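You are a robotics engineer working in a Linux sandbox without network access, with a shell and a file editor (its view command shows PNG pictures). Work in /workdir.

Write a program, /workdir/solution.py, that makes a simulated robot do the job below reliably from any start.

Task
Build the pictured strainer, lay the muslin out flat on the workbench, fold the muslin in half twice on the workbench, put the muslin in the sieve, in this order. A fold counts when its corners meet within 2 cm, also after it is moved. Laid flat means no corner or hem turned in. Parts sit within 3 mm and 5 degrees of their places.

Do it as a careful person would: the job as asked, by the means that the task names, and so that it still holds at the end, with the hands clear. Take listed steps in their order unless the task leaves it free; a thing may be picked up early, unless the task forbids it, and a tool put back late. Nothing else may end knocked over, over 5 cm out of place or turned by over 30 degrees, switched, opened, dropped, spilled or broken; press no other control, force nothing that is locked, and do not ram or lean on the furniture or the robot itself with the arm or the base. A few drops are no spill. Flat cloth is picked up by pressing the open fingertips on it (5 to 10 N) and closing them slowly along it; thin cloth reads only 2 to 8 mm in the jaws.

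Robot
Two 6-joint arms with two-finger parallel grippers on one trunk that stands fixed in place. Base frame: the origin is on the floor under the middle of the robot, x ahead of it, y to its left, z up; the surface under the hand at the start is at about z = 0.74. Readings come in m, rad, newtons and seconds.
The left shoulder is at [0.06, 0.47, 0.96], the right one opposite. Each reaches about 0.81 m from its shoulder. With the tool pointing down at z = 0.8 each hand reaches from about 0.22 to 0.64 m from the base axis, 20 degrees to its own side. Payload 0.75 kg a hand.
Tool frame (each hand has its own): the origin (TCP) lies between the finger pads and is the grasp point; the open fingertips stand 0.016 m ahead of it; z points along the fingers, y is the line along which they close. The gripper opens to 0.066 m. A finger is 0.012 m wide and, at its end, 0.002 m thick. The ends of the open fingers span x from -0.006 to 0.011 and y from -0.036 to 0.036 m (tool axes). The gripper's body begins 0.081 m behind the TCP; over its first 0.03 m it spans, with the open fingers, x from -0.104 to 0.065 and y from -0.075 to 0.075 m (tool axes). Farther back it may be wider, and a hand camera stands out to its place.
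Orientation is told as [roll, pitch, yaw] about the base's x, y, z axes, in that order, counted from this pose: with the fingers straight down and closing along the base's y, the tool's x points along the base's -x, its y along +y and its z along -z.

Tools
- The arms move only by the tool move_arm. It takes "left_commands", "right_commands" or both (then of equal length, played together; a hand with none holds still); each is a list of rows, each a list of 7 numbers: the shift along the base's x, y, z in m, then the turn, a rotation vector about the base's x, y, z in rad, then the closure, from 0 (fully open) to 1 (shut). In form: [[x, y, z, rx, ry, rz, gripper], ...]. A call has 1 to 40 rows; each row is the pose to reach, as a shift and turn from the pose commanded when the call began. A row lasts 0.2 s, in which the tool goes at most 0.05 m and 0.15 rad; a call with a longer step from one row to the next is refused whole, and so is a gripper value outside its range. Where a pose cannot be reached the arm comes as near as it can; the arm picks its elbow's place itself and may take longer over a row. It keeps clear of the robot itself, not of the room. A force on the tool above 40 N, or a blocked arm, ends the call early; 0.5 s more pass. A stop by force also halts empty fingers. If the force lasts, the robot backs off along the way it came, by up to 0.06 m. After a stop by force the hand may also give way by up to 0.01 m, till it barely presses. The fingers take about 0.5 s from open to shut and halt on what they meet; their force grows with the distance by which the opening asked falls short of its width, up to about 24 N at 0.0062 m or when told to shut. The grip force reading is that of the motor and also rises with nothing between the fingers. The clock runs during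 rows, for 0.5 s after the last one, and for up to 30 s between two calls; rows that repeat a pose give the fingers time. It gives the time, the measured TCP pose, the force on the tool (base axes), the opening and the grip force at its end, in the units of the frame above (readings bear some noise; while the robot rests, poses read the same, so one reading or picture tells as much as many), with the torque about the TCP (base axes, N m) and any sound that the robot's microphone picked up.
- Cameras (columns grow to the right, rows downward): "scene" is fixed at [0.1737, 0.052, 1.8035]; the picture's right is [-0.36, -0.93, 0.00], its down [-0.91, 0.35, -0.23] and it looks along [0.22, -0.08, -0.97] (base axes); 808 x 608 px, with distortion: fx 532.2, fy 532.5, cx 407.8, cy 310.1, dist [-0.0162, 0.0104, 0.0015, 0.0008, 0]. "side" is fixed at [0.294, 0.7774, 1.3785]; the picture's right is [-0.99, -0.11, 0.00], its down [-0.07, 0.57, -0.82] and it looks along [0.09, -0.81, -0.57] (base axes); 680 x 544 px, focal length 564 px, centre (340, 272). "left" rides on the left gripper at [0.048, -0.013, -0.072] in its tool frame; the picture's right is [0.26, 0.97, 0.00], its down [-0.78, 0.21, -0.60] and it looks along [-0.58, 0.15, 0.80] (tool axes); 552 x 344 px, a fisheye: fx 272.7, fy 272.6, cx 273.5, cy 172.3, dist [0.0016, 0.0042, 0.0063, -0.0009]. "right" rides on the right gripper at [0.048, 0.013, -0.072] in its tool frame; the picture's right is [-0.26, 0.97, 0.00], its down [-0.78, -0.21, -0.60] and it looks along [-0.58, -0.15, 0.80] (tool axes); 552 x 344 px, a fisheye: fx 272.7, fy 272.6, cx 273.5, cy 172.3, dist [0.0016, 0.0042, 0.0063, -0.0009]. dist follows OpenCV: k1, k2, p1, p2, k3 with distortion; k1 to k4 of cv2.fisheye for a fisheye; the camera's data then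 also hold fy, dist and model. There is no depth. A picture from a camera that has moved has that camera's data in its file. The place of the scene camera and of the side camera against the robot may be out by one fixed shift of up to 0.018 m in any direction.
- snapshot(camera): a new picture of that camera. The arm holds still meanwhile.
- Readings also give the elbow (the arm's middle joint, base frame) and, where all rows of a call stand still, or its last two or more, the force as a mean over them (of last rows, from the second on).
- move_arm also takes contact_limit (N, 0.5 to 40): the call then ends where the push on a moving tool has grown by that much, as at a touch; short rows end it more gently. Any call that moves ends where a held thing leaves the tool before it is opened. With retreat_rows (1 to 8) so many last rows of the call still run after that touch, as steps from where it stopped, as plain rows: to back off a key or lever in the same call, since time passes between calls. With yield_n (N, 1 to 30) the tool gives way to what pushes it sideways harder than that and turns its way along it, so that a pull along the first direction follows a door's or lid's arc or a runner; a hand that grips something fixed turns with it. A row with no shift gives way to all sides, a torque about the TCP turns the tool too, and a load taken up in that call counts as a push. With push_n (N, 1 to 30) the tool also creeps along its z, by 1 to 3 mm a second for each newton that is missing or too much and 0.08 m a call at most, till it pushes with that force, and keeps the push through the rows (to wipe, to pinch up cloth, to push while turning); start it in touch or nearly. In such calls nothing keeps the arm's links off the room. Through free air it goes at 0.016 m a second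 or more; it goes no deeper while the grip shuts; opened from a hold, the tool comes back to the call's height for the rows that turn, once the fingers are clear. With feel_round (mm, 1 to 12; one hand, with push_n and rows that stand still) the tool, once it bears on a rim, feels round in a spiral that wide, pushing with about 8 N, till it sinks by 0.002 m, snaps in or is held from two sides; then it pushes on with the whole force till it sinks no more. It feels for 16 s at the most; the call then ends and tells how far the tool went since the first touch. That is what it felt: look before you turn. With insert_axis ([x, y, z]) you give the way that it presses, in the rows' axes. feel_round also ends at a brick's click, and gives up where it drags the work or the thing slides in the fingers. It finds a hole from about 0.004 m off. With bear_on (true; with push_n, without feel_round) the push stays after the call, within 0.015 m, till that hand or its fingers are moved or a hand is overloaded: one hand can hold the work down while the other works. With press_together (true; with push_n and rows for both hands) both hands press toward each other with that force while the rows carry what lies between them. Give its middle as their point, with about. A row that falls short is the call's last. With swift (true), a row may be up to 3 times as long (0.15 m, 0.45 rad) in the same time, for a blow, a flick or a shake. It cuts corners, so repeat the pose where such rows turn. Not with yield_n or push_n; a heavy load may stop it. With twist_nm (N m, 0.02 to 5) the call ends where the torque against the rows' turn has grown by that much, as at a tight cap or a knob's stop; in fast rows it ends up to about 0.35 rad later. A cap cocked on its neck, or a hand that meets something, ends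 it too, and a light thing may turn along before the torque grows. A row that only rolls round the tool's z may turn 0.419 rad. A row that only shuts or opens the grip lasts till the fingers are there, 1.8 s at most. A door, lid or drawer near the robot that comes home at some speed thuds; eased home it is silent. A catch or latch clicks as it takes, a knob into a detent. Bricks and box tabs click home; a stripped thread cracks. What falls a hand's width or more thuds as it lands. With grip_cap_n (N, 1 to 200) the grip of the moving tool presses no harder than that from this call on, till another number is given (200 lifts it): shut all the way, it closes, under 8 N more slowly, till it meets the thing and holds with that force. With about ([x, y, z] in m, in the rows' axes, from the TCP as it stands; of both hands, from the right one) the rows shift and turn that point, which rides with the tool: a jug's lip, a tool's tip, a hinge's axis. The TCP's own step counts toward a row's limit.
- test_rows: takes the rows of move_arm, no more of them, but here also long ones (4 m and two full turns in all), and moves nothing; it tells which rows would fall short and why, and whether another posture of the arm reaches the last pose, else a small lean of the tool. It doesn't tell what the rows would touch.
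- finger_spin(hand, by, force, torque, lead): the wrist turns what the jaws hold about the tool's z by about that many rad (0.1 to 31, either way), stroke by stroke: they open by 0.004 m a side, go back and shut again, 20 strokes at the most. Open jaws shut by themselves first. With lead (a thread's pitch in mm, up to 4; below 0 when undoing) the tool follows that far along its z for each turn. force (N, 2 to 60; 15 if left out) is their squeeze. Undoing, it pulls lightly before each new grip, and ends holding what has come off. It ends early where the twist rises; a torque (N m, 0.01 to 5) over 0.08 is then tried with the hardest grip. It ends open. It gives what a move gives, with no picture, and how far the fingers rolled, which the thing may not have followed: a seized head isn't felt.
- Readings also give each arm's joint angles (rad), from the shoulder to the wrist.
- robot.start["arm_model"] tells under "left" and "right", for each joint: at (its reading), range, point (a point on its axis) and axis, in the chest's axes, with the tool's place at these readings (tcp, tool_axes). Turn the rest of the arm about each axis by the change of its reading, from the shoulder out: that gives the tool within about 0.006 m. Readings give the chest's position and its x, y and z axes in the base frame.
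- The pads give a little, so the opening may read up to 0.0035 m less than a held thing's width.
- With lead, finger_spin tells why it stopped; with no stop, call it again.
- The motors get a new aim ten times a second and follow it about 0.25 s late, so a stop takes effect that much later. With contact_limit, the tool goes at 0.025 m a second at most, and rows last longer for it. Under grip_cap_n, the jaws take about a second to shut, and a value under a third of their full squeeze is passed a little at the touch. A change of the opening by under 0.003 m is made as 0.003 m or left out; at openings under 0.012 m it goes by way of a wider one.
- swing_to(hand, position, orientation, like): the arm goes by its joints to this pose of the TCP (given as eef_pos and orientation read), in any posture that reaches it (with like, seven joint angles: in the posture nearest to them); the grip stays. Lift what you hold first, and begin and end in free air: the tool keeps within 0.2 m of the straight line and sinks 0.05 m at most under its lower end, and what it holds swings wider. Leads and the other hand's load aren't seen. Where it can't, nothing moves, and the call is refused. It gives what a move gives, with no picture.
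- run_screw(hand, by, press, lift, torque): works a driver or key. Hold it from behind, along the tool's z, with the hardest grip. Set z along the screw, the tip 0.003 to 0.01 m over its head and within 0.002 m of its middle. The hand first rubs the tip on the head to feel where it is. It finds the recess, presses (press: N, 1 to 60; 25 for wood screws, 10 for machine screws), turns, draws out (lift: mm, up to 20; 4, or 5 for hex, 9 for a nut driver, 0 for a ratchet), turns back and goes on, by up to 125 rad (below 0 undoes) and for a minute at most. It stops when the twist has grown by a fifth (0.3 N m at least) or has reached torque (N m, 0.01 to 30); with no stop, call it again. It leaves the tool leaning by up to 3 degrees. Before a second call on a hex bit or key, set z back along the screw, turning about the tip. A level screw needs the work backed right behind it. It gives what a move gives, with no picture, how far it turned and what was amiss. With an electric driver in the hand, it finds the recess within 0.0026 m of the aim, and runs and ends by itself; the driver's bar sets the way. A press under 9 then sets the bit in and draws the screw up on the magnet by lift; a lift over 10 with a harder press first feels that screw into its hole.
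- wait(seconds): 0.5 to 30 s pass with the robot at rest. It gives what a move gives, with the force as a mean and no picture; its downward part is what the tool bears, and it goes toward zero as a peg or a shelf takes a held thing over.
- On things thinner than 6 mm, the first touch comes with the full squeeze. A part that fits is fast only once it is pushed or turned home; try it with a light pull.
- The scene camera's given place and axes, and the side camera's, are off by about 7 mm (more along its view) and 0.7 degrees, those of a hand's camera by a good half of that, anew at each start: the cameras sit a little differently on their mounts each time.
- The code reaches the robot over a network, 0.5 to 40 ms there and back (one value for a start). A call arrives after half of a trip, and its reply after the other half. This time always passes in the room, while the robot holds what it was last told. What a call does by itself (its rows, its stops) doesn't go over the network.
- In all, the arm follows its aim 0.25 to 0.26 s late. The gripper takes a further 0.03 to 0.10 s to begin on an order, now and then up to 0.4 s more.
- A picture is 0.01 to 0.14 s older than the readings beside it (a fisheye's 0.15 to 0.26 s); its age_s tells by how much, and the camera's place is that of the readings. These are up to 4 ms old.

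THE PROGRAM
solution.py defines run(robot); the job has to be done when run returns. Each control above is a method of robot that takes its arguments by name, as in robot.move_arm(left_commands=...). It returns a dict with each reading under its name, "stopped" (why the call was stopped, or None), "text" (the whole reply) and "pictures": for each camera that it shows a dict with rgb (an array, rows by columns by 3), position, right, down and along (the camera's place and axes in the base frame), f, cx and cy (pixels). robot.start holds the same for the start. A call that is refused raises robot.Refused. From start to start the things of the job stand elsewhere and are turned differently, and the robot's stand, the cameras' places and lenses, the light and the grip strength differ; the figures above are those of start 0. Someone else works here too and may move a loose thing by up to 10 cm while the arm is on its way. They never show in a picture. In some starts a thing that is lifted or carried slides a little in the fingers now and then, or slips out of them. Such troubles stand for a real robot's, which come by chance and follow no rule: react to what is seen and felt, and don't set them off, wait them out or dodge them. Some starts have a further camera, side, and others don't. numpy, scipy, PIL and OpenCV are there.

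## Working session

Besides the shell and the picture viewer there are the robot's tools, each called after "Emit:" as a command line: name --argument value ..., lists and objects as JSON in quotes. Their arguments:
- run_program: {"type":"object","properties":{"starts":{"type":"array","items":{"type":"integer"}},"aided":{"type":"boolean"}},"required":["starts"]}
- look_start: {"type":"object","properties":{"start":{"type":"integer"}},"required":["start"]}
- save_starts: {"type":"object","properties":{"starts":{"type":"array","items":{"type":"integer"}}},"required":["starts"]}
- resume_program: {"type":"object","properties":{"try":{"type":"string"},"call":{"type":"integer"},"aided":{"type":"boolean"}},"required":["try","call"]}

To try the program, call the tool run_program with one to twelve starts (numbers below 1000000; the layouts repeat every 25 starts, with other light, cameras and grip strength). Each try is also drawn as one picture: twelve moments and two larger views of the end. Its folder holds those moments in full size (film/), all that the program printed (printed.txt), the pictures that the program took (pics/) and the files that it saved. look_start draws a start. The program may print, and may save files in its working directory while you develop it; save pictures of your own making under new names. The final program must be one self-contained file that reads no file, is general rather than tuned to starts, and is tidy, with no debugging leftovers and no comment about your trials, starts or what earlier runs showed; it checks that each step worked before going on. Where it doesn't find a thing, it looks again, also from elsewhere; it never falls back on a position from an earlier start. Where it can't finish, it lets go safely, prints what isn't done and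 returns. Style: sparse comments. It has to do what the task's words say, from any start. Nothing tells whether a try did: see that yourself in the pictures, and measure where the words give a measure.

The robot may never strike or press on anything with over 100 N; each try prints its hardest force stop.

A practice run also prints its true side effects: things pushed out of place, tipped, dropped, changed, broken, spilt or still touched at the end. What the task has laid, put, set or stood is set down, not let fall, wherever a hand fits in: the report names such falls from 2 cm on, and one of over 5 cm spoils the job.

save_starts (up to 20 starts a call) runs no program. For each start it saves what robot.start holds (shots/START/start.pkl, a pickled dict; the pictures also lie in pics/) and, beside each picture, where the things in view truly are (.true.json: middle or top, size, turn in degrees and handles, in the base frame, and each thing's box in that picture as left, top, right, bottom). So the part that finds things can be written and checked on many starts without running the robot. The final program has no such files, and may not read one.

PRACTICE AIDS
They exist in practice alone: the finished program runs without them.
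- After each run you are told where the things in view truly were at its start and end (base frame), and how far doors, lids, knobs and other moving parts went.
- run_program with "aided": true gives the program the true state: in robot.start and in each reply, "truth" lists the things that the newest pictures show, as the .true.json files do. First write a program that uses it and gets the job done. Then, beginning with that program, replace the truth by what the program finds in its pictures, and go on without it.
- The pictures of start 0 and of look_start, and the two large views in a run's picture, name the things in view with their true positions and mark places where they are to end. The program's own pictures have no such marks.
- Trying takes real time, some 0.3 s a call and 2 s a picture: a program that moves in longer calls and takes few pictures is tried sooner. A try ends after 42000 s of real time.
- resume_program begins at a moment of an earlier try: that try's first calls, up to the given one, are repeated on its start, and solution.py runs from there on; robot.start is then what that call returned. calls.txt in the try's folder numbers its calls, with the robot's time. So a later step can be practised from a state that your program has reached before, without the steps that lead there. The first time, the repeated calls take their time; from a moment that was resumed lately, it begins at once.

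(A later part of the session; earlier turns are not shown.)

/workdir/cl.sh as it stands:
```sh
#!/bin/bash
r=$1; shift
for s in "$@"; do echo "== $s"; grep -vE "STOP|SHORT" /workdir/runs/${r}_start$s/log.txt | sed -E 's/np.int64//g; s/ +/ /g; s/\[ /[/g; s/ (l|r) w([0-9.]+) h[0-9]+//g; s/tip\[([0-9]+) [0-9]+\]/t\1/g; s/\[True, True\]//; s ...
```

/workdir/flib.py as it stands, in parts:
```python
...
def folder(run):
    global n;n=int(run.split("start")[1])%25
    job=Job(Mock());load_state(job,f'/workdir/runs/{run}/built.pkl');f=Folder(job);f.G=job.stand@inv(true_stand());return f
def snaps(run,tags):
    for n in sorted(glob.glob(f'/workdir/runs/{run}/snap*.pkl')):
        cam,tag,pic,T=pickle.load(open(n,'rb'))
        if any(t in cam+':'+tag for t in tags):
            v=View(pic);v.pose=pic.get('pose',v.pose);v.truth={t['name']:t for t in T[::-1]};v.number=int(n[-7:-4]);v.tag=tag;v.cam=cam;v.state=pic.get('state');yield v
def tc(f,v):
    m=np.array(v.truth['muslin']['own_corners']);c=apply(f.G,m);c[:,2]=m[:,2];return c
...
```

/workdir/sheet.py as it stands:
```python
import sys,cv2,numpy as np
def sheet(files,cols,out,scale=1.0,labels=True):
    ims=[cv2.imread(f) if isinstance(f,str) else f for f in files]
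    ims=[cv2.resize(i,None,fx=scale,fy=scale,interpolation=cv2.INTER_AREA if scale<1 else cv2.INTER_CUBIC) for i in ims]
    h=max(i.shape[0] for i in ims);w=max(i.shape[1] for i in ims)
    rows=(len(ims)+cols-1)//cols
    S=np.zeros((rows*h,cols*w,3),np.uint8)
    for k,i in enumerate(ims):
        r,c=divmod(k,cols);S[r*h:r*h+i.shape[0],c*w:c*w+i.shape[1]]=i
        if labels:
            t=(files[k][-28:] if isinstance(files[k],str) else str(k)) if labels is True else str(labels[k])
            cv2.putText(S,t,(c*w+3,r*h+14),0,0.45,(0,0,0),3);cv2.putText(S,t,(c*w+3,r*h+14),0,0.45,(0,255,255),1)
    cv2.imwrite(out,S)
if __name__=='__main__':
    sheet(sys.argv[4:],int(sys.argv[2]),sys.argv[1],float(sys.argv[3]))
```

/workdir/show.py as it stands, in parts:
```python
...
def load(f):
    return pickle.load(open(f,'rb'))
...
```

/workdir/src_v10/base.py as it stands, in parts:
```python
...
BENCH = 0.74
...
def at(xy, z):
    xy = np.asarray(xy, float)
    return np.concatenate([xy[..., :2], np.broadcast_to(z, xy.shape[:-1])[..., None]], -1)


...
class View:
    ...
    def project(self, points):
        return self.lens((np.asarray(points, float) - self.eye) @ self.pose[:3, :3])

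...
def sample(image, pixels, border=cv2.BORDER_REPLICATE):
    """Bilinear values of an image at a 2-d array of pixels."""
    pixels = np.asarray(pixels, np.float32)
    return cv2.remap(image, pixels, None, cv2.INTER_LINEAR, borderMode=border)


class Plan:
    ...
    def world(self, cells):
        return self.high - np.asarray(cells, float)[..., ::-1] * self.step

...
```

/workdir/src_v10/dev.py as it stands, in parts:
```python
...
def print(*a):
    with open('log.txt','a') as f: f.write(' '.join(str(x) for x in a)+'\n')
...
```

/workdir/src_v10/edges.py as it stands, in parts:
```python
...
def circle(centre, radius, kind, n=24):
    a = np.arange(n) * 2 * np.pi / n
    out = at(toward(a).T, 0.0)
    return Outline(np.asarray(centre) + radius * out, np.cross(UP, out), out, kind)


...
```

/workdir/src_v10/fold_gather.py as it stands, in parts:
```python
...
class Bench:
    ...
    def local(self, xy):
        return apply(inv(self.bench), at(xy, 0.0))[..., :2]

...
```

```bash
cd /workdir; cat tags.py flib.py smoke.py; cat mock3.py | head -80
```

```text
import sys,glob
from devlib import *
# tags.py cols scale run tag,tag [zoom]
cols=int(sys.argv[1]);sc=float(sys.argv[2]);tags=sys.argv[4].split(',');ims=[];lab=[];zoom=len(sys.argv)>5
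for run in sys.argv[3].split(','):
  for k in range(1,len(glob.glob(f'/workdir/runs/{run}/snap*.pkl'))+1):
    cam,tag,_,_=pickle.load(open(f'/workdir/runs/{run}/snap{k:03d}.pkl','rb'))
    if not any(t in cam+':'+tag for t in tags): continue
    v=vw(run,k);im=v.rgb[...,::-1].copy();m=muslin(v.truth)
    if v.cam in('left','right'):
        im=im[::-1,::-1].copy()
        if zoom: im=cv2.resize(im[150:322,138:414],(552,344),interpolation=cv2.INTER_CUBIC)
    elif m:
        u=v.project(np.array(m['centre']));w,h=(368,230) if v.cam=='side' else (184,115) if zoom else (276,172)
        x,y=int(np.clip(u[0]-w/2,0,v.w-w)),int(np.clip(u[1]-h/2,0,v.h-h));im=cv2.resize(im[y:y+h,x:x+w],(552,344),interpolation=cv2.INTER_CUBIC)
    else: im=cv2.resize(im,(552,344))
    ims.append(im);lab.append(f'{run[9:]} {k} {v.cam} {v.tag}')
sheet(ims,cols,'/workdir/v/a.png',sc,lab)
# offline Folder from a run's built.pkl
import sys,os,pickle,glob,json,numpy as np
P=print
from sheet import sheet
_src=open('/workdir/mock.py').read()
exec(open('/workdir/solution.py').read().replace('def run(robot)','def run_(robot)'))
exec(_src[_src.index('class Mock'):_src.index('robot=Mock()')])
print=P
def folder(run):
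    global n;n=int(run.split("start")[1])%25
    job=Job(Mock());load_state(job,f'/workdir/runs/{run}/built.pkl');f=Folder(job);f.G=job.stand@inv(true_stand());return f
def snaps(run,tags):
    for n in sorted(glob.glob(f'/workdir/runs/{run}/snap*.pkl')):
        cam,tag,pic,T=pickle.load(open(n,'rb'))
        if any(t in cam+':'+tag for t in tags):
            v=View(pic);v.pose=pic.get('pose',v.pose);v.truth={t['name']:t for t in T[::-1]};v.number=int(n[-7:-4]);v.tag=tag;v.cam=cam;v.state=pic.get('state');yield v
def tc(f,v):
    m=np.array(v.truth['muslin']['own_corners']);c=apply(f.G,m);c[:,2]=m[:,2];return c
def sync(f,v):
    s=v.truth.get('drip stand') or v.truth.get('sieve')
    if s and 'centre' in s: f.job.stand=f.G@level([*s['centre'][:2],np.radians(s['yaw']+90)],BOARD)
# runs the cloth pipeline on recorded pictures (by tag) with mock kinematics, to catch exceptions
from flib import *
import random,traceback,collections
os.makedirs('/tmp/mock_start0',exist_ok=True);os.chdir('/tmp/mock_start0')
run=sys.argv[1];f=folder(run);pool=collections.defaultdict(list)
for r in sys.argv[1:]:
    for v in snaps(r,[':']): pool[v.cam,v.tag].append(v);pool[v.cam,None].append(v)
alias={'folded':'strip'};cnt=collections.Counter()
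def look(self,arm=None,tag=''):
    cam=arm.name if arm else 'scene';tag=tag or sys._getframe(1).f_code.co_name;fr=sys._getframe(2)
    if tag=='folded' and not pool[cam,tag]: tag='strip' if fr.f_locals['width']>.2 else 'packet'
    L=pool[cam,tag] or pool[cam,None];v=L[cnt[cam,tag]%len(L)];cnt[cam,tag]+=1;LOG.append(1)
    if isinstance(v.truth,dict): v.truth=list(v.truth.values())
    note_truth(v.truth);return v
Rig.look=look;side=lambda *a:0;f.rig.allows=lambda *a:True
OUT=[];print=lambda *a:OUT.append(' '.join(map(str,a)))
Job_=Job;job=f.job;job.calibrate=job.park;Job=lambda r:job;Builder.legs=Builder.sieve=lambda s:None
run_(job.rig.robot)
P(' '.join(o.split()[0] if not o.startswith(('FAIL','SLIP')) else '\n'+o[:300]+'\n' for o in OUT))
# kinematic test of the cloth pipeline on all layouts with synthetic silhouettes
import sys,os,pickle,glob,json,time,numpy as np
src=open('/workdir/mock.py').read();P=print
exec(open('/workdir/solution.py').read().replace('def run(robot)','def run_(robot)'))
exec(src[src.index('class Mock'):src.index('robot=Mock()')])
os.makedirs('/tmp/mock_start0',exist_ok=True);os.chdir('/tmp/mock_start0')
for name in [k for k in list(globals()) if k.startswith('dev_')]: globals()[name]=lambda *a,**k:None
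Rig.look=lambda *a,**k:None
Bench.close_up=lambda *a,**k:None
def poly(f,pts):
    m=np.zeros(f.plan.shape,np.uint8);cv2.fillPoly(m,[np.int32(f.plan.cell(f.home+np.array(pts)@[-f.leftward,f.ahead]))],1);return Patch(f.plan,m>0,1.0-m)
def rect(f,a,b): return poly(f,[[0,0],[a,0],[a,b],[0,b]])
REC=[]
_send=Rig.play
def play(self,plans,*a,**k):
    fr=sys._getframe(1)
    while fr.f_code.co_name in('move','go','travel','lead'): fr=fr.f_back
    who=fr.f_code.co_name+('<'+fr.f_back.f_code.co_name if fr.f_code.co_name in('visit','draw','hoist') else '')
    N=len(next(iter(plans.values())));out={}
    for i in range(N):
        Ts=[plans[x][i] if x in plans else x.pose for x in self.arms];g=hand_gaps(Ts[0][None],Ts[1][None])[0,0]
        if g<.004: out['gap']=min(out.get('gap',(9,)),(round(g*1000),i,N))
        for x,T in zip(self.arms,Ts):
            if x not in plans: continue
            X,_,Z=apply(T,HAND_CORNERS[8:]).T;q=x.ik(T)
            for key,v in (('obs',gap_to(T,OBS)),('stand',np.maximum(X-.147,Z-.89).min()),('bench',Z.min()-BENCH+.004)):
                if v<0: out[x.name[0]+key]=min(out.get(x.name[0]+key,(9,)),(round(v*1000),i,N))
            for j in np.flatnonzero((q<LOW-.02)|(q>HIGH+.03)): out[x.name[0]+'q%d'%j]=(i,N)
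            if i and abs(wrap(q[3]-x.ik(plans[x][i-1])[3],np.pi))>.6: out[x.name[0]+'sing']=(i,N)
    if out: REC.append(who+' '+' '.join(k+str(v).replace(' ','') for k,v in out.items()))
    return _send(self,plans,*a,**k)
def stage(name,fn):
    REC.clear()
    try: fn();r=''
    except (Failure,Slip) as e:
        import traceback;r=repr(e)[:7]+'@'+traceback.extract_tb(e.__traceback__)[-2].name
    if r or REC: P(f'\n  {name}:{r}',' | '.join(REC),end='')
for n in map(int,sys.argv[1:]):
    robot=Mock();job=Job(robot);T={t['name']:t for t in json.load(open(f'/workdir/shots/{n}/pics/000_scene.true.json'))['things']};S=T['drip stand']
    job.stand=level([*S['centre'][:2],wrap(np.radians(S['yaw']),np.pi/2)],BOARD);job.board=job.stand@BOARD_FROM_STAND;job.rig.scene_pose=View(robot.start['pictures']['scene']).pose
    job.stand=job.stand@level([*eval(os.environ.get("SH","0,0")),0]);Rig.play=_send;job.park();f=Folder(job);OBS=f.hands.obstacles;Rig.play=play;t0=time.time()
    P(n,mm(f.local(f.home)),end='');flat_=rect(f,SIDE,SIDE);box=flat_.square(f.leftward-f.ahead);Bench.silhouette=lambda *a:flat_
    def fs():
        if sys._getframe(1).f_code.co_name=='make_room': P(' room',end='');job.stand=job.stand@level([.045,.045,0]);f.hands.obstacles=f.obstacles()
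    f.follow_strainer=fs;OBS=OBS[OBS[:,2]>BENCH+.1];f.make_room();OBS=f.hands.obstacles
    flat_=rect(f,SIDE,SIDE);box=flat_.square(f.leftward-f.ahead);f.withdraw()
    exec(open('/workdir/mock3_stages.py').read())
    P(f' t{time.time()-t0:.0f}')
```

```bash
cd /workdir; ls -d runs/05* | tr '\n' ' '; echo; for d in runs/053* runs/054* ; do echo $d; cut -c1-160 $d/log.txt | head -24; done; cat src/exp26.py; cat src/exp27.py | head -40
```

```text
runs/050_start2 runs/050_start3 runs/050_start7 runs/051_start4 runs/052_start7 runs/053_start3 runs/054_start3 runs/055_start3 runs/056_start3 runs/057_start25 runs/057_start26 runs/057_start27 runs/057_start31 runs/057_start34 runs/057_start37 runs/057_start40 runs/057_start41 runs/057_start42 runs/057_start43 runs/057_start45 runs/057_start47 runs/058_start25 runs/058_start26 runs/058_start27 runs/058_start30 runs/058_start34 runs/058_start35 runs/058_start38 runs/058_start40 runs/058_start41 runs/058_start43 runs/058_start46 runs/058_start47 
runs/053_start3
strainer 0.56 [49 51] 0
E1 [2.1] lean 0.04 [ 1 32 13 12]
E2 [1.8] lean 0.02 [ 1  4 12 10]
E5 [2.1] lean 0.05 [ 1  1 15 13]
E4 [1.4] lean 0.03 [ 1  3 38 14]
E3 [2.1] lean 0.06 [39 34 15 12]
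D1 [2.1] lean 0.03 [58 68 14 12]
runs/054_start3
strainer 0.56 [50 50] 0
FOLD1 475 L [-3 -2] R [4 3] z [11 13  2  1] # 2
  pinch B0 r2.1 t56 s0 # 5
  lifted r 0.02 left 0.57 [46 70 13 12]
  pinch B1 r2.1 t49 s0 # 8
  lifted r 0.02 left 0.86 [58 54 12 11]
  pinch B2 r2.4 t46 s0 # 11
  lifted r 0.01 left 1.0 [67 65 12 11]
FAIL Slip() [('run', 2400), ('second_fold', 2159), ('take_stack', 2153)]

def run(robot):
    f=resumed(robot,'048');rig=f.rig;first=f.leftward-f.ahead
    try:
        c=true_corners(f);o=np.argsort(-c[:,1]);a=min(o[:2],key=lambda k:c[k,2]);DEV['low']=[a,[k for k in o[2:] if (k-a)%2][0]]
        dev_tips(f,'fold1')
        f.second_fold(f.see('strip',0.004));dev_tips(f,'fold2')
        f.scoop(f.see('packet',0.006).quad(first));f.carry();f.withdraw();dev_tips(f,'end')
    except Exception as e:
        import traceback;print('FAIL',repr(e),[(x.name,x.lineno) for x in traceback.extract_tb(e.__traceback__)])

DESIGNS=dict(D1=[Pinch(-0.005,0.035,0.001,9.0)],D2=[Pinch(-0.005,0.05,0.001,9.0)],D3=[Pinch(0.004,0.034,0.0,7.0),Pinch(0.003,0.034,0.0006,9.0)],
             D4=[Pinch(-0.006,0.04,0.0008,10.0,1.0)],D5=[Pinch(-0.005,0.028,0.001,18.0)],D6=[Pinch(-0.005,0.024,0.001,18.0,1.0)])
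def attempt(f,name,corner):
    arm=f.right;hows=DESIGNS[name];how=hows[0]
    grasps=f.grasps({arm:corner},how)
    f.visit({arm: shifted(T, 0.03 * UP - 0.02 * at(T[:2, 2], 0.0) - 0.7 * how.inner * e) for arm, (T, e) in grasps.items()}, grip=0.2)
    near=f.close_up(arm,corner.p+0.02*corner.inward);corner=near.confirm(corner)
    T,e=grasps[arm]=f.aim(grasps[arm][0],corner,how.inner);ws=[]
    for how in hows:
        f.stroke(grasps,how,np.linspace(how.gap,0,9),0.008);ws.append(round(arm.width*1000,1))
        f.rig.look(arm,'pinched '+name)
    p,start=arm.tip[:2],arm.pose
    f.rig.go(arm,shifted(start,at(0.005*e[:2],0.028)),step=0.012)
    f.rig.look(arm,'lifted '+name)
    print(name,ws,'lean',round(norm(yaw_and_tilt(start)[1]),2),mm(true_corners(f)[:,2]-BENCH))
    f.rig.go(arm,shifted(start,-0.004*UP),step=0.012)
    f.stroke(grasps,Pinch(how.inner-how.gap,how.inner,0,6.0,how.share),np.linspace(0,how.gap,9),0.04)
def run(robot):
    f=resumed(robot,'048');rig=f.rig;first=f.leftward-f.ahead
    try:
        for name,(k,t) in zip(ORDER,((1,.5),(0,.6),(0,.25),(3,.5),(1,.25),(0,.8))):
            patch=f.see('strip',0.004);box=patch.quad(first);a,b=box[k],box[k-3]
            try: attempt(f,name,patch.tip(a+t*(b-a),turned(unit(b-a),np.pi/2)))
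            except Failure as e: print(name,e)
            f.withdraw(f.right)
    except Exception as e:
        import traceback;print('FAIL',repr(e),[(x.name,x.lineno) for x in traceback.extract_tb(e.__traceback__)])
ORDER='D3 D1 D4 D2 D6 D5'.split()
DESIGNS.update(E1=[Pinch(-0.005,0.024,0.001,9.0)],E2=[Pinch(-0.005,0.024,0.0005,10.0,1.0)],E3=[Pinch(-0.005,0.03,0.001,12.0)],E4=[Pinch(-0.005,0.024,0.0007,12.0,0.5)],E5=[Pinch(-0.005,0.018,0.001,10.0)])
ORDER='E1 E2 E5 E4 E3 D1'.split()
```

```bash
cd /workdir; for d in runs/049* runs/05[0-6]*; do echo $d $(stat -c %y $d/snap001.pkl | cut -c12-19) $(stat -c %y $d/log.txt | cut -c12-19) $(stat -c %y $d/calls.txt | cut -c12-19); done; ls runs/058_start43 | head -30 | tr '\n' ' '; for s in 43 35 38 47 27 30; do t=$(grep FOLD2 runs/058_start$s/log.txt | head -1 | cut -d' ' -f2); echo; echo $s $t; python3 - <<E
import pickle,glob
for n in sorted(glob.glob('runs/058_start$s/snap*.pkl')):
    cam,tag,pic,T=pickle.load(open(n,'rb'))
    if tag in('raw1','iron1','fold2','held2','released'): print(n[-7:-4],tag,end='; ')
E
done; sed -n '1,3p' runs/058_start43/calls.txt; grep -n "" runs/058_start43/calls.txt | awk 'NR>300 && NR<345' | cut -c1-110
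```

```text
runs/049_start9 06:05:07 06:05:32 00:00:00
runs/050_start2 06:08:19 06:09:33 00:00:00
runs/050_start3 06:08:50 06:10:50 00:00:00
runs/050_start7 06:08:17 06:09:50 00:00:00
runs/051_start4 06:29:14 06:32:55 00:00:00
runs/052_start7 07:00:25 07:12:05 00:00:00
runs/053_start3 07:44:03 07:54:15 00:00:00
runs/054_start3 08:02:03 08:06:05 00:00:00
runs/055_start3 08:07:13 08:13:59 00:00:00
runs/056_start3 08:17:40 08:23:20 00:00:00
build.txt built.pkl calls.txt film film.png log.txt pics printed.txt snap001.pkl snap002.pkl snap003.pkl snap004.pkl snap005.pkl snap006.pkl snap007.pkl snap008.pkl snap009.pkl snap010.pkl snap011.pkl snap012.pkl snap013.pkl snap014.pkl snap015.pkl snap016.pkl snap017.pkl snap018.pkl snap019.pkl snap020.pkl snap021.pkl snap022.pkl 
43 410
111 raw1; 113 iron1; 126 held2; 127 released; 128 fold2; 
35 394
107 raw1; 109 iron1; 122 held2; 123 released; 124 fold2; 
38 406
114 raw1; 116 iron1; 129 held2; 130 released; 131 fold2; 
47 422
108 raw1; 110 iron1; 123 held2; 124 released; 125 fold2; 
27 368
106 raw1; 108 iron1; 121 held2; 122 released; 123 fold2; 
30 358
110 raw1; 112 iron1; 125 held2; 126 released; 127 fold2; 1 2.3 s swing_to
2 4.2 s swing_to
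3 4.2 s snapshot
301:301 417.2 s test_rows
302:302 417.2 s test_rows
303:303 417.2 s test_rows
304:304 417.2 s test_rows
305:305 417.2 s test_rows
306:306 417.2 s test_rows
307:307 417.2 s test_rows
308:308 417.3 s test_rows
309:309 417.3 s test_rows
310:310 417.3 s test_rows
311:311 417.3 s test_rows
312:312 417.3 s test_rows
313:313 417.3 s test_rows
314:314 417.3 s test_rows
315:315 417.3 s test_rows
316:316 417.3 s test_rows
317:317 417.3 s test_rows
318:318 417.4 s test_rows
319:319 417.4 s test_rows
320:320 417.4 s test_rows
321:321 417.4 s test_rows
322:322 417.4 s test_rows
323:323 417.4 s test_rows
324:324 417.4 s test_rows
325:325 417.4 s test_rows
326:326 417.4 s test_rows
327:327 417.4 s test_rows
328:328 420.2 s move_arm
329:329 421.5 s move_arm
330:330 424.0 s move_arm
331:331 425.0 s move_arm
332:332 426.3 s move_arm
333:333 429.1 s move_arm
334:334 429.1 s snapshot
335:335 433.9 s move_arm
336:336 433.9 s snapshot
337:337 438.3 s move_arm
338:338 441.1 s move_arm
339:339 442.4 s move_arm
340:340 443.9 s move_arm
341:341 444.9 s move_arm
342:342 446.3 s move_arm
343:343 449.1 s move_arm
344:344 449.1 s snapshot
```

```bash
cd /workdir; python3 tags.py 4 .75 058_start35,058_start38,058_start47,058_start27 scene:held2,released,scene:fold2,inspect2
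```

```text
(no output)
```

View /workdir/v/a.png

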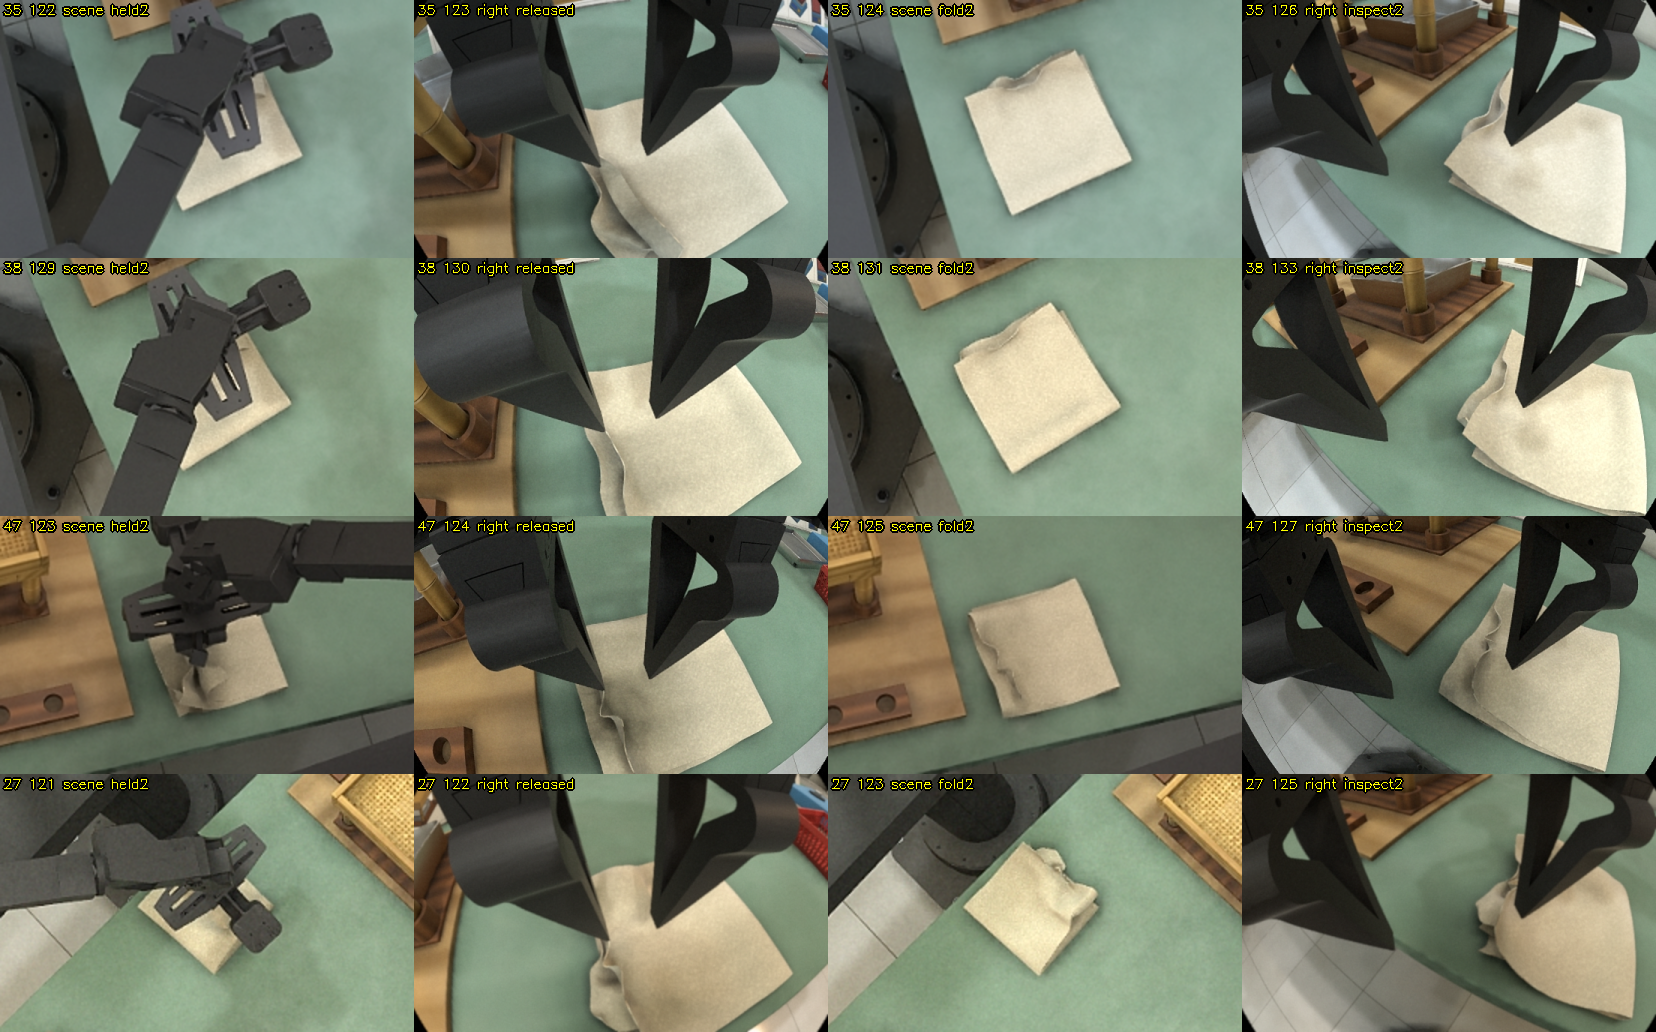

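```bash
cd /workdir; for s in 25 26 34 40 41; do ./cl.sh 058 $s | sed -E 's/hang \[[0-9 ]*\] f [-0-9 ]*;//g; s/ miss \[[-0-9 ]*\]//g; s/stretch \[[^]]*\]/st/g' | cut -c1-210; done; for s in 27 30 35 38 43 46 47; do ./cl.sh 058 $s | sed -E 's/hang \[[0-9 ]*\] f [-0-9 ]*;//g; s/ miss \[[-0-9 ]*\]//g; s/stretch \[[^]]*\]/st/g' | cut -c1-120; done
```

```text
== 25
built 229;home [-200 -166];strainer 0.76 [51 59] -1
S 247 0.26#83;spread 1;slide 2 [-79 30] 0;pinch H0 l2.2 t20 s7 r2.2 t37 s5#89;st 262;hang [229 208] f 2 5
S 289 0.84 38/4z8 71/74z26 3/5z1 18/19z17 at [0 5]#92;slide 4 [40 -5] 0
S 305 0.96 4/3z9 2/10z5 4/5z1 19/18z17 at [33 -6]#93;relay B;pinch H0 l1.8 t23 s108 r1.8 t12 s-5#97;st 236;hang [252 254] f 3 6
S 337 0.89 43/24z38 42/39z22 3/6z3 3/7z1 at [-5 10]#100;slide 4 [13 -10] 0
S 352 0.88 48/22z37 51/41z14 3/6z1 5/9z1 at [-1 1]#101;relay A;pinch H0 l1.8 t31 s-5 r1.5 t30 s5#105;st 254;hang [236 234] f 15 7
S 382 0.88 43/22z39 48/45z25 2/6z1 3/6z1 at [-21 -5]#108;slide 4 [29 5] 0
S 398 0.87 47/22z38 50/37z17 3/6z1 2/7z1 at [3 -3]#109;relay B;pinch H0 l2.0 t31 s108 r2.0 t5 s-5#113;st 228;hang [224 251] f 7 10
S 430 0.75 77/90z44 61/73z2 4/2z1 45/32z2 at [-34 27]#116;slide 4 [42 -27] 0
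S 445 0.77 61/17z2 54/48z10 5/3z1 51/35z2 at [-48 -50]#117;slide 2 [56 18] 0
S 456 0.68 84/62z2 76/60z10 4/4z1 54/37z2 at [-3 5]#118;spread -1;slide 2 [-20 57] 0;pinch T0 l1.8 t19 s68 r1.5 t14 s-5#124;st 330;hang [234 236] f 8 1
S 505 0.5 126/333z1 79/7z1 19/22z18 89/45z21 at [-189 -114]#127;spread -1;pinch T0 l2.7 t39 s62 r2.2 t11 s-5#132;st 198;hang [187 224] f 17 8
S 542 0.48#135;spread 0;pinch T0 r1.8 t22 s-0#138
S 568 0.27#139;spread 1;pinch H0 l0.0 t20 s-45 r1.3 t19 s5#144;pinch H1 l1.3 t14 s-51#146;st 251;SLIP
S 605 0.83 51/32z7 45/29z14 4/26z1 31/32z8 at [-17 15]#149;relay A;pinch H0 l2.0 t23 s-5 r2.0 t28 s5#153;SLIP;FAIL Failure('time') [('run', 2453), ('flatten', 2120), ('dev_state', 2395)];
== 26
built 236;home [-216 -142];strainer 0.55 [50 59] 0
S 253 0.22#85;spread 1;slide 2 [-51 121] 0;pinch H0 l2.0 t8 s-5 r1.7 t43 s5#91;st 247;hang [229 206] f 3 8
S 294 0.72 3/9z1 5/19z25 88/57z7 74/49z9 at [-7 -5]#94;slide 4 [15 -1] 0
S 309 0.92 34/7z5 64/29z-39 7/5z1 10/8z9 at [-19 19]#95;slide 2 [73 -19] 0
S 320 0.86 9/14z7 5/7z1 24/16z1 57/51z9 at [41 1]#96;spread -1;slide 2 [-40 17] 0;pinch T0 l1.7 t21 s108 r0.3 t40 s-5#102;pinch T1 r1.7 t30 s-5#104;st 237;hang [249 222] f 21 7
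S 375 0.81 64/86z9 73/107z6 3/8z3 3/5z1 at [-27 26]#107;slide 4 [60 -26] 0
S 390 0.9 23/20z1 36/31z1 3/7z1 5/6z1 at [-10 -32]#108;slide 2 [18 29] 0
S 400 0.89 20/18z1 42/37z1 6/3z1 3/5z1 at [2 -15]#109;spread -1;slide 2 [-5 35] 0;pinch T0 l1.7 t19 s108 r0.6 t24 s-5#115;pinch T1 r1.7 t10 s-5#117;st 345;hang [247 242] f 15 1
S 462 0.47#120;spread 0;pinch T0 r1.7 t15 s0#123
S 487 0.27#124;spread 1;pinch H0 l1.1 t18 s-5 r1.4 t8 s5#129;pinch H1 l1.7 t17 s-5#131;st 228;hang [243 244] f 12 13
S 522 0.48#134;spread -1;pinch T0 l2.2 t12 s74 r2.2 t26 s7#139;st 229;hang [219 232] f 20 13
S 560 0.4#142;spread -1;pinch T0 l9.5 t15 s108 r2.5 t11 s-5#147;st 204;hang [236 219] f 10 14
S 594 0.78 5/22z35 15/52z1 78/63z12 57/33z23 at [-2 13]#150;slide 4 [10 -13] 0
S 609 0.94 25/6z9 1/5z14 9/15z1 3/2z21 at [-32 -9]#151;slide 2 [40 4] 0;FAIL Failure('time') [('run', 2453), ('flatten', 2120), ('dev_state', 2395)];
== 34
built 235;home [-208 -142];strainer 0.75 [51 57] 0
S 253 0.21#86;spread 1;slide 2 [-12 173] 0;pinch H0 l1.7 t7 s-51 r1.6 t11 s5#92;st 354;hang [246 255] f 19 2
S 318 0.25#95;spread -1;pinch T0 l1.8 t13 s108 r3.4 t46 s-5#100;st 227;hang [220 134] f 10 8
S 357 0.34#103;spread -1;pinch T0 l1.9 t23 s74 r0.0 t32 s-5#108;pinch T1 r1.4 t22 s-5#110;st 336;hang [225 204] f 6 6
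S 416 0.39#113;spread 0;pinch T0 r1.9 t11 s0#116
S 450 0.31#117;spread 1;slide 2 [-22 -6] 0;slide 2 [-10 -7] 0;pinch H0 l2.3 t10 s-34 r2.0 t46 s5#124;st 259;hang [222 119] f -7 6
S 520 0.25#127;spread -1;pinch T0 l1.7 t62 s79 r1.7 t25 s-5#132;st 295;hang [147 220] f 12 6
S 564 0.41#135;spread -1;slide 2 [5 -4] 0;pinch T0 l1.4 t47 s68 r0.8 t8 s-5#141;pinch T1 r1.9 t10 s-5#143;st 216;FAIL Failure('time') [('run', 2453), ('flatten', 2120), ('dev_state', 2395)];
== 40
built 215;home [-216 -142];strainer 0.61 [49 50] 1
S 232 0.23#77;spread 1;slide 2 [-185 89] 0;pinch H0 l0.3 t20 s1 r1.8 t63 s5#83;pinch H1 l2.1 t6 s7#85;st 285;hang [249 181] f 16 4
S 288 0.73 69/30z10 96/93z18 4/8z1 5/0z1 at [-14 -5]#88;spread -1;pinch T0 l1.8 t12 s-18 r1.5 t22 s-5#93;st 236;hang [227 235] f -10 8
S 314 0.61 94/123z1 65/75z2 4/10z1 97/96z1 at [-74 -9]#96;slide 4 [82 -20] 0
S 329 0.75 68/31z4 2/4z6 3/8z1 94/92z1 at [9 -23]#97;spread -1;slide 2 [-11 46] 0;pinch T0 l1.8 t23 s108 r9.0 t15 s-5#103;st 346;hang [239 243] f 18 5
S 378 0.5 126/300z1 92/18z1 13/8z1 82/10z11 at [-185 -191]#106;spread 0;pinch T0 r1.8 t16 s0#109
S 405 0.38#110;spread 1;pinch H0 l0.0 t13 s-20 r1.5 t18 s5#115;pinch H1 l2.1 t18 s-20#117;SLIP
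S 449 0.29#118;spread -1;pinch T0 l1.8 t23 s5 r2.1 t7 s-5#123;st 260;hang [204 232] f -7 5
S 484 0.65 84/102z7 60/61z7 4/13z1 86/103z4 at [-68 -18]#126;slide 4 [76 -10] 0
S 498 0.79 46/15z1 12/7z7 6/12z1 87/101z4 at [4 -28]#127;slide 2 [4 1] 0
S 508 0.79 45/17z1 20/11z7 6/13z1 87/101z4 at [5 -27]#128;spread -1;slide 2 [-8 43] 0;pinch T0 l2.1 t19 s85 r1.8 t16 s-5#134;st 348;hang [255 237] f 18 4
S 562 0.46#137;spread 0;pinch T0 r1.5 t26 s-0#140
S 592 0.38#141;spread 1;slide 2 [-15 15] 0;pinch H0 l3.0 t14 s-5 r2.1 t15 s5#147;SLIP;FAIL Failure('time') [('run', 2453), ('flatten', 2120), ('dev_state', 2395)];
== 41
built 207;home [-216 -210]
S 210 0.21#76;spread 1;slide 2 [-143 85] 0;pinch H0 l2.4 t7 s-5 r9.2 t16 s5#82;st 288;hang [205 236] f 6 7
S 254 0.4#85;spread -1;pinch T0 l2.7 t18 s5 r2.3 t25 s-5#90;st 236;hang [200 236] f 2 10
S 287 0.81 74/110z8 61/58z2 2/8z4 14/9z14 at [-54 -5]#93;slide 4 [62 5] 0
S 302 0.86 35/20z1 45/34z3 1/8z4 13/8z14 at [-32 -41]#94;slide 2 [40 41] 0
S 314 0.77 53/48z1 76/51z3 17/5z3 5/13z14 at [3 15]#96;relay A;pinch H0 l2.2 t24 s-5 r1.2 t9 s5#100;SLIP
S 344 0.36#101;spread -1;pinch T0 l1.8 t15 s5 r2.7 t39 s-5#106;st 238;hang [233 80] f 8 12
S 380 0.38#109;spread 0;pinch T0 r1.8 t15 s0#112
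S 404 0.34#113;spread 1;pinch H0 l1.9 t17 s-5 r2.1 t17 s5#118;st 223;hang [251 200] f 10 11
S 432 0.81 53/73z4 66/88z5 30/50z5 7/4z1 at [-16 43]#121;slide 4 [50 -43] 0
S 446 0.89 24/52z27 0/6z5 35/63z1 6/3z1 at [5 -23]#122;relay A;pinch H0 l1.9 t13 s-5 r1.4 t11 s5#126;st 257;hang [265 251] f 11 8
S 474 0.87 49/32z13 46/28z5 13/32z6 12/44z1 at [-23 -7]#129;slide 4 [31 7] 0
S 489 0.82 6/6z11 8/5z4 53/33z11 66/84z11 at [5 -24]#130;relay B;pinch H0 l2.1 t15 s5 r2.7 t36 s-5#134;st 213;hang [256 227] f 11 15
S 516 0.9 6/2z4 46/103z8 21/21z1 7/6z1 at [-4 12]#137;slide 4 [45 -12] 0
S 531 0.93 8/7z4 5/7z1 20/19z1 10/8z1 at [4 -29]#138;relay A;pinch H0 l1.5 t19 s-5 r1.8 t4 s5#142;st 242;hang [256 246] f 6 10
S 558 0.97 5/1z3 2/8z17 18/18z1 7/5z1 at [-3 9]#145;slide 4 [11 -9] 0
S 572 0.95 3/1z3 7/7z3 20/17z1 7/7z1 at [-18 -26]#146;slide 2 [26 26] 0
S 582 0.94 5/4z3 12/12z3 20/18z1 6/6z1 at [-3 -16]#147;spread -1;pinch T0 l1.3 t16 s5 r2.0 t23 s-5#152;st 290;FAIL Failure('time') [('run', 2453), ('flatten', 2120), ('dev_state', 2395)];
== 27
built 199;home [-216 -238]
S 201 0.22#73;spread 1;pinch H0 l1.9 t13 s-5 r1.5 t15 s5#78;st 236;hang [252 223] f 4 10
S 231 0.86 23/21z4 55/65z14 4/8z1 24/46z1 at [17 10]#81;slide 4 [39 -10] 0
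S 246 0.91 7/5z3 7/7z4 6/8z1 580/80z1 at [47 -8]#82;relay B;pinch H0 l1.9 t11 s5 r1.9 t35 s7#86;st 239;hang [239 218] f 
S 275 0.85 33/8z9 69/130z1 6/9z1 4/4z8 at [-1 -6]#89;slide 4 [50 6] 0
S 290 0.96 1/5z1 5/6z1 5/9z1 6/6z7 at [45 1]#90;pinch H0 l0.0 t19 s-5 r1.5 t10 s5#94;pinch H1 l2.3 t11 s-5#96;half [11 0
== 30
built 216;home [-192 -182]
S 220 0.21#82;spread 1;pinch H0 l0.0 t11 s-39 r2.2 t35 s5#88;pinch H1 l0.0 t13 s-39#90;pinch H2 l1.5 t11 s-45#92;st 242;
S 270 0.75 58/26z1 83/123z13 29/2z1 7/6z4 at [-4 16]#95;slide 4 [55 -16] 0
S 285 0.95 2/3z8 0/5z1 4/5z1 7/5z4 at [42 -7]#96;pinch H0 l1.8 t17 s-5 r1.8 t6 s5#100;half [2 0] seen [12 12 -3 -259] of
== 35
built 214;home [-188 -182]
S 217 0.27#75;spread 1;slide 2 [-108 17] 0;pinch H0 l1.8 t12 s1 r2.2 t5 s5#81;st 250;hang [208 249] f 10 9
S 258 0.95 0/6z6 8/8z2 5/2z1 16/20z17 at [-5 4]#84;slide 4 [13 -4] 0
S 273 0.96 0/4z5 3/6z1 3/3z1 17/20z17 at [2 -7]#85;relay B;pinch H0 l2.2 t19 s-18 r2.0 t17 s-5#89;st 254;hang [242 249] 
S 305 0.94 0/9z8 12/23z4 3/2z1 0/4z9 at [-9 -9]#92;slide 4 [17 9] 0
S 320 0.95 1/7z1 9/20z1 3/4z1 0/3z8 at [-2 -4]#93;pinch H0 l1.6 t7 s-5 r1.6 t7 s5#97;half [0 0] seen [18 -3 18 -275] off
== 38
built 218;home [-192 -182]
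S 222 0.21#80;spread 1;slide 2 [-146 95] 0;pinch H0 l0.0 t20 s-5 r1.9 t48 s5#86;pinch H1 l1.5 t9 s-5#88;st 252;hang [221
S 274 0.77 64/30z8 81/140z1 4/6z1 10/7z14 at [-15 8]#91;slide 4 [48 -8] 0
S 289 0.93 23/16z1 4/7z2 4/6z1 11/12z14 at [20 -12]#92;relay B;pinch H0 l1.9 t15 s-18 r1.5 t21 s-5#96;st 257;hang [234 2
S 319 0.85 56/31z24 59/74z26 3/6z1 4/4z1 at [-16 0]#99;slide 4 [24 0] 0
S 334 0.96 -1/3z7 5/6z1 3/7z1 4/6z1 at [-2 -5]#100;pinch H0 l2.2 t14 s-5 r1.9 t9 s5#104;half [0 0] seen [-8 -8 4 -280] o
== 43
built 211;home [-192 -182];strainer 0.66 [52 58] -1
S 229 0.27#79;spread 1;slide 2 [-161 15] 0;pinch H0 l1.8 t12 s-5 r2.0 t32 s5#85;st 215;hang [229 206] f 16 7
S 272 0.81 41/18z3 73/105z16 7/2z1 7/7z6 at [9 28]#88;slide 4 [39 -28] 0
S 287 0.92 12/11z2 16/17z10 5/2z1 7/6z6 at [34 -5]#89;relay B;pinch H0 l2.0 t16 s108 r1.6 t15 s-5#93;st 256;hang [258 24
S 321 0.97 2/3z21 10/21z9 3/6z2 1/7z1 at [13 1]#96;slide 4 [-5 -1] 0
S 336 0.95 0/2z8 10/22z7 3/6z2 2/8z1 at [-6 -10]#97;pinch H0 l2.3 t18 s-5 r1.9 t25 s5#101;half [0 0] seen [3 -3 7 -275] 
== 46
built 215;home [-192 -182]
S 219 0.22#80;spread 1;slide 2 [-119 20] 0;pinch H0 l2.1 t3 s-16 r3.0 t32 s5#86;st 242;hang [232 191] f 16 3
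S 261 0.8 53/16z10 75/125z1 5/5z1 6/4z1 at [-14 8]#89;slide 4 [43 -8] 0
S 276 0.89 21/18z1 36/30z2 5/5z1 8/4z1 at [-17 -35]#90;relay B;pinch H0 l1.8 t17 s108 r1.8 t4 s-5#94;st 234;hang [240 25
S 314 0.94 8/20z35 2/18z9 4/8z1 8/9z1 at [-26 28]#98;slide 4 [34 -28] 0
S 329 0.96 3/0z11 11/19z8 2/10z1 6/7z1 at [-8 -9]#99;pinch H0 l1.5 t16 s-5 r0.0 t11 s5#103;pinch H1 r1.8 t5 s5#105;half 
S 427 0.35#136;spread 0;pinch T0 r2.4 t117 s0#139
S 454 0.25#140;spread -1;pinch T0 l2.4 t80 s-12 r2.1 t49 s-5#145;st 159;hang [151 229] f -3 14
S 489 0.34#149;spread -1;pinch T0 l3.0 t85 s68 r2.1 t24 s-5#155;st 192;hang [141 232] f 7 7
S 544 0.27#159;spread 0;pinch T0 r2.4 t51 s-0#163
S 572 0.25#164;spread 1;pinch H0 l10.2 t87 s-5 r1.8 t57 s5#169;st 242;FAIL Failure('time') [('run', 2453), ('flatten', 2
== 47
built 223;home [-216 -158];strainer 0.65 [51 58] 1
S 241 0.36#76;spread 1;slide 2 [-129 84] 0;pinch H0 l1.8 t8 s-5 r1.8 t3 s5#82;st 248;hang [221 248] f 13 10
S 286 0.88 29/20z3 12/17z1 5/4z1 38/60z1 at [-10 -9]#85;slide 4 [18 9] 0
S 300 0.93 4/2z2 7/12z1 5/3z1 19/45z2 at [2 3]#86;relay B;pinch H0 l1.9 t2 s74 r1.8 t17 s-5#90;st 235;hang [246 237] f 0
S 334 0.94 4/3z14 34/81z1 4/3z3 9/9z10 at [-19 -3]#93;slide 4 [27 3] 0
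S 349 0.95 9/9z14 9/18z17 2/1z3 9/8z10 at [-3 1]#94;pinch H0 l2.7 t3 s-5 r1.9 t17 s-18#98;half [3 0] seen [13 -9 23 -282
```

```bash
cd /workdir; cat > st.py <<'E'
# st.py cols scale RUN:n,n,.. ... : bench-frame plan views of scene snaps with true corners
from flib import *
ims=[];lab=[]
for arg in sys.argv[3:]:
    run,ns=arg.split(':');f=folder(run)
    tags=[t for t in ns.split(',') if not t.isdigit()];nums=[int(t) for t in ns.split(',') if t.isdigit()]
    for v in snaps(run,['scene:']):
        if v.number not in nums and v.tag not in tags: continue
        u,w=np.mgrid[.16:-.28:-.001,-.08:-.56:-.001];im=sample(v.rgb,v.project(at(f.world(np.stack([u,w],-1)),BENCH+.003)))[...,::-1].copy()
        g=im.astype(float);im=np.uint8(np.clip(g+2.0*(g-cv2.GaussianBlur(g,(0,0),6)),0,255)*.9)
        if 'muslin' in v.truth:
            for c in tc(f,v):
                a,b=f.local(c[:2]);cv2.circle(im,(int((-.08-b)*1000),int((.16-a)*1000)),3,(0,0,255),-1)
        ims.append(im);lab.append(f'{run[9:]} {v.number} {v.tag}')
sheet(ims,int(sys.argv[1]),'/workdir/v/a.png',float(sys.argv[2]),lab)
E
python3 st.py 6 .62 058_start26:94,95,96,107,108,109 058_start41:93,94,96,137,138,145 058_start46:89,90,98,99 058_start30:95,96 058_start25:92,93,100,101,108,109 058_start40:88,96,97 058_start34:95,103 058_start41:85
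```

```text
(no output)
```

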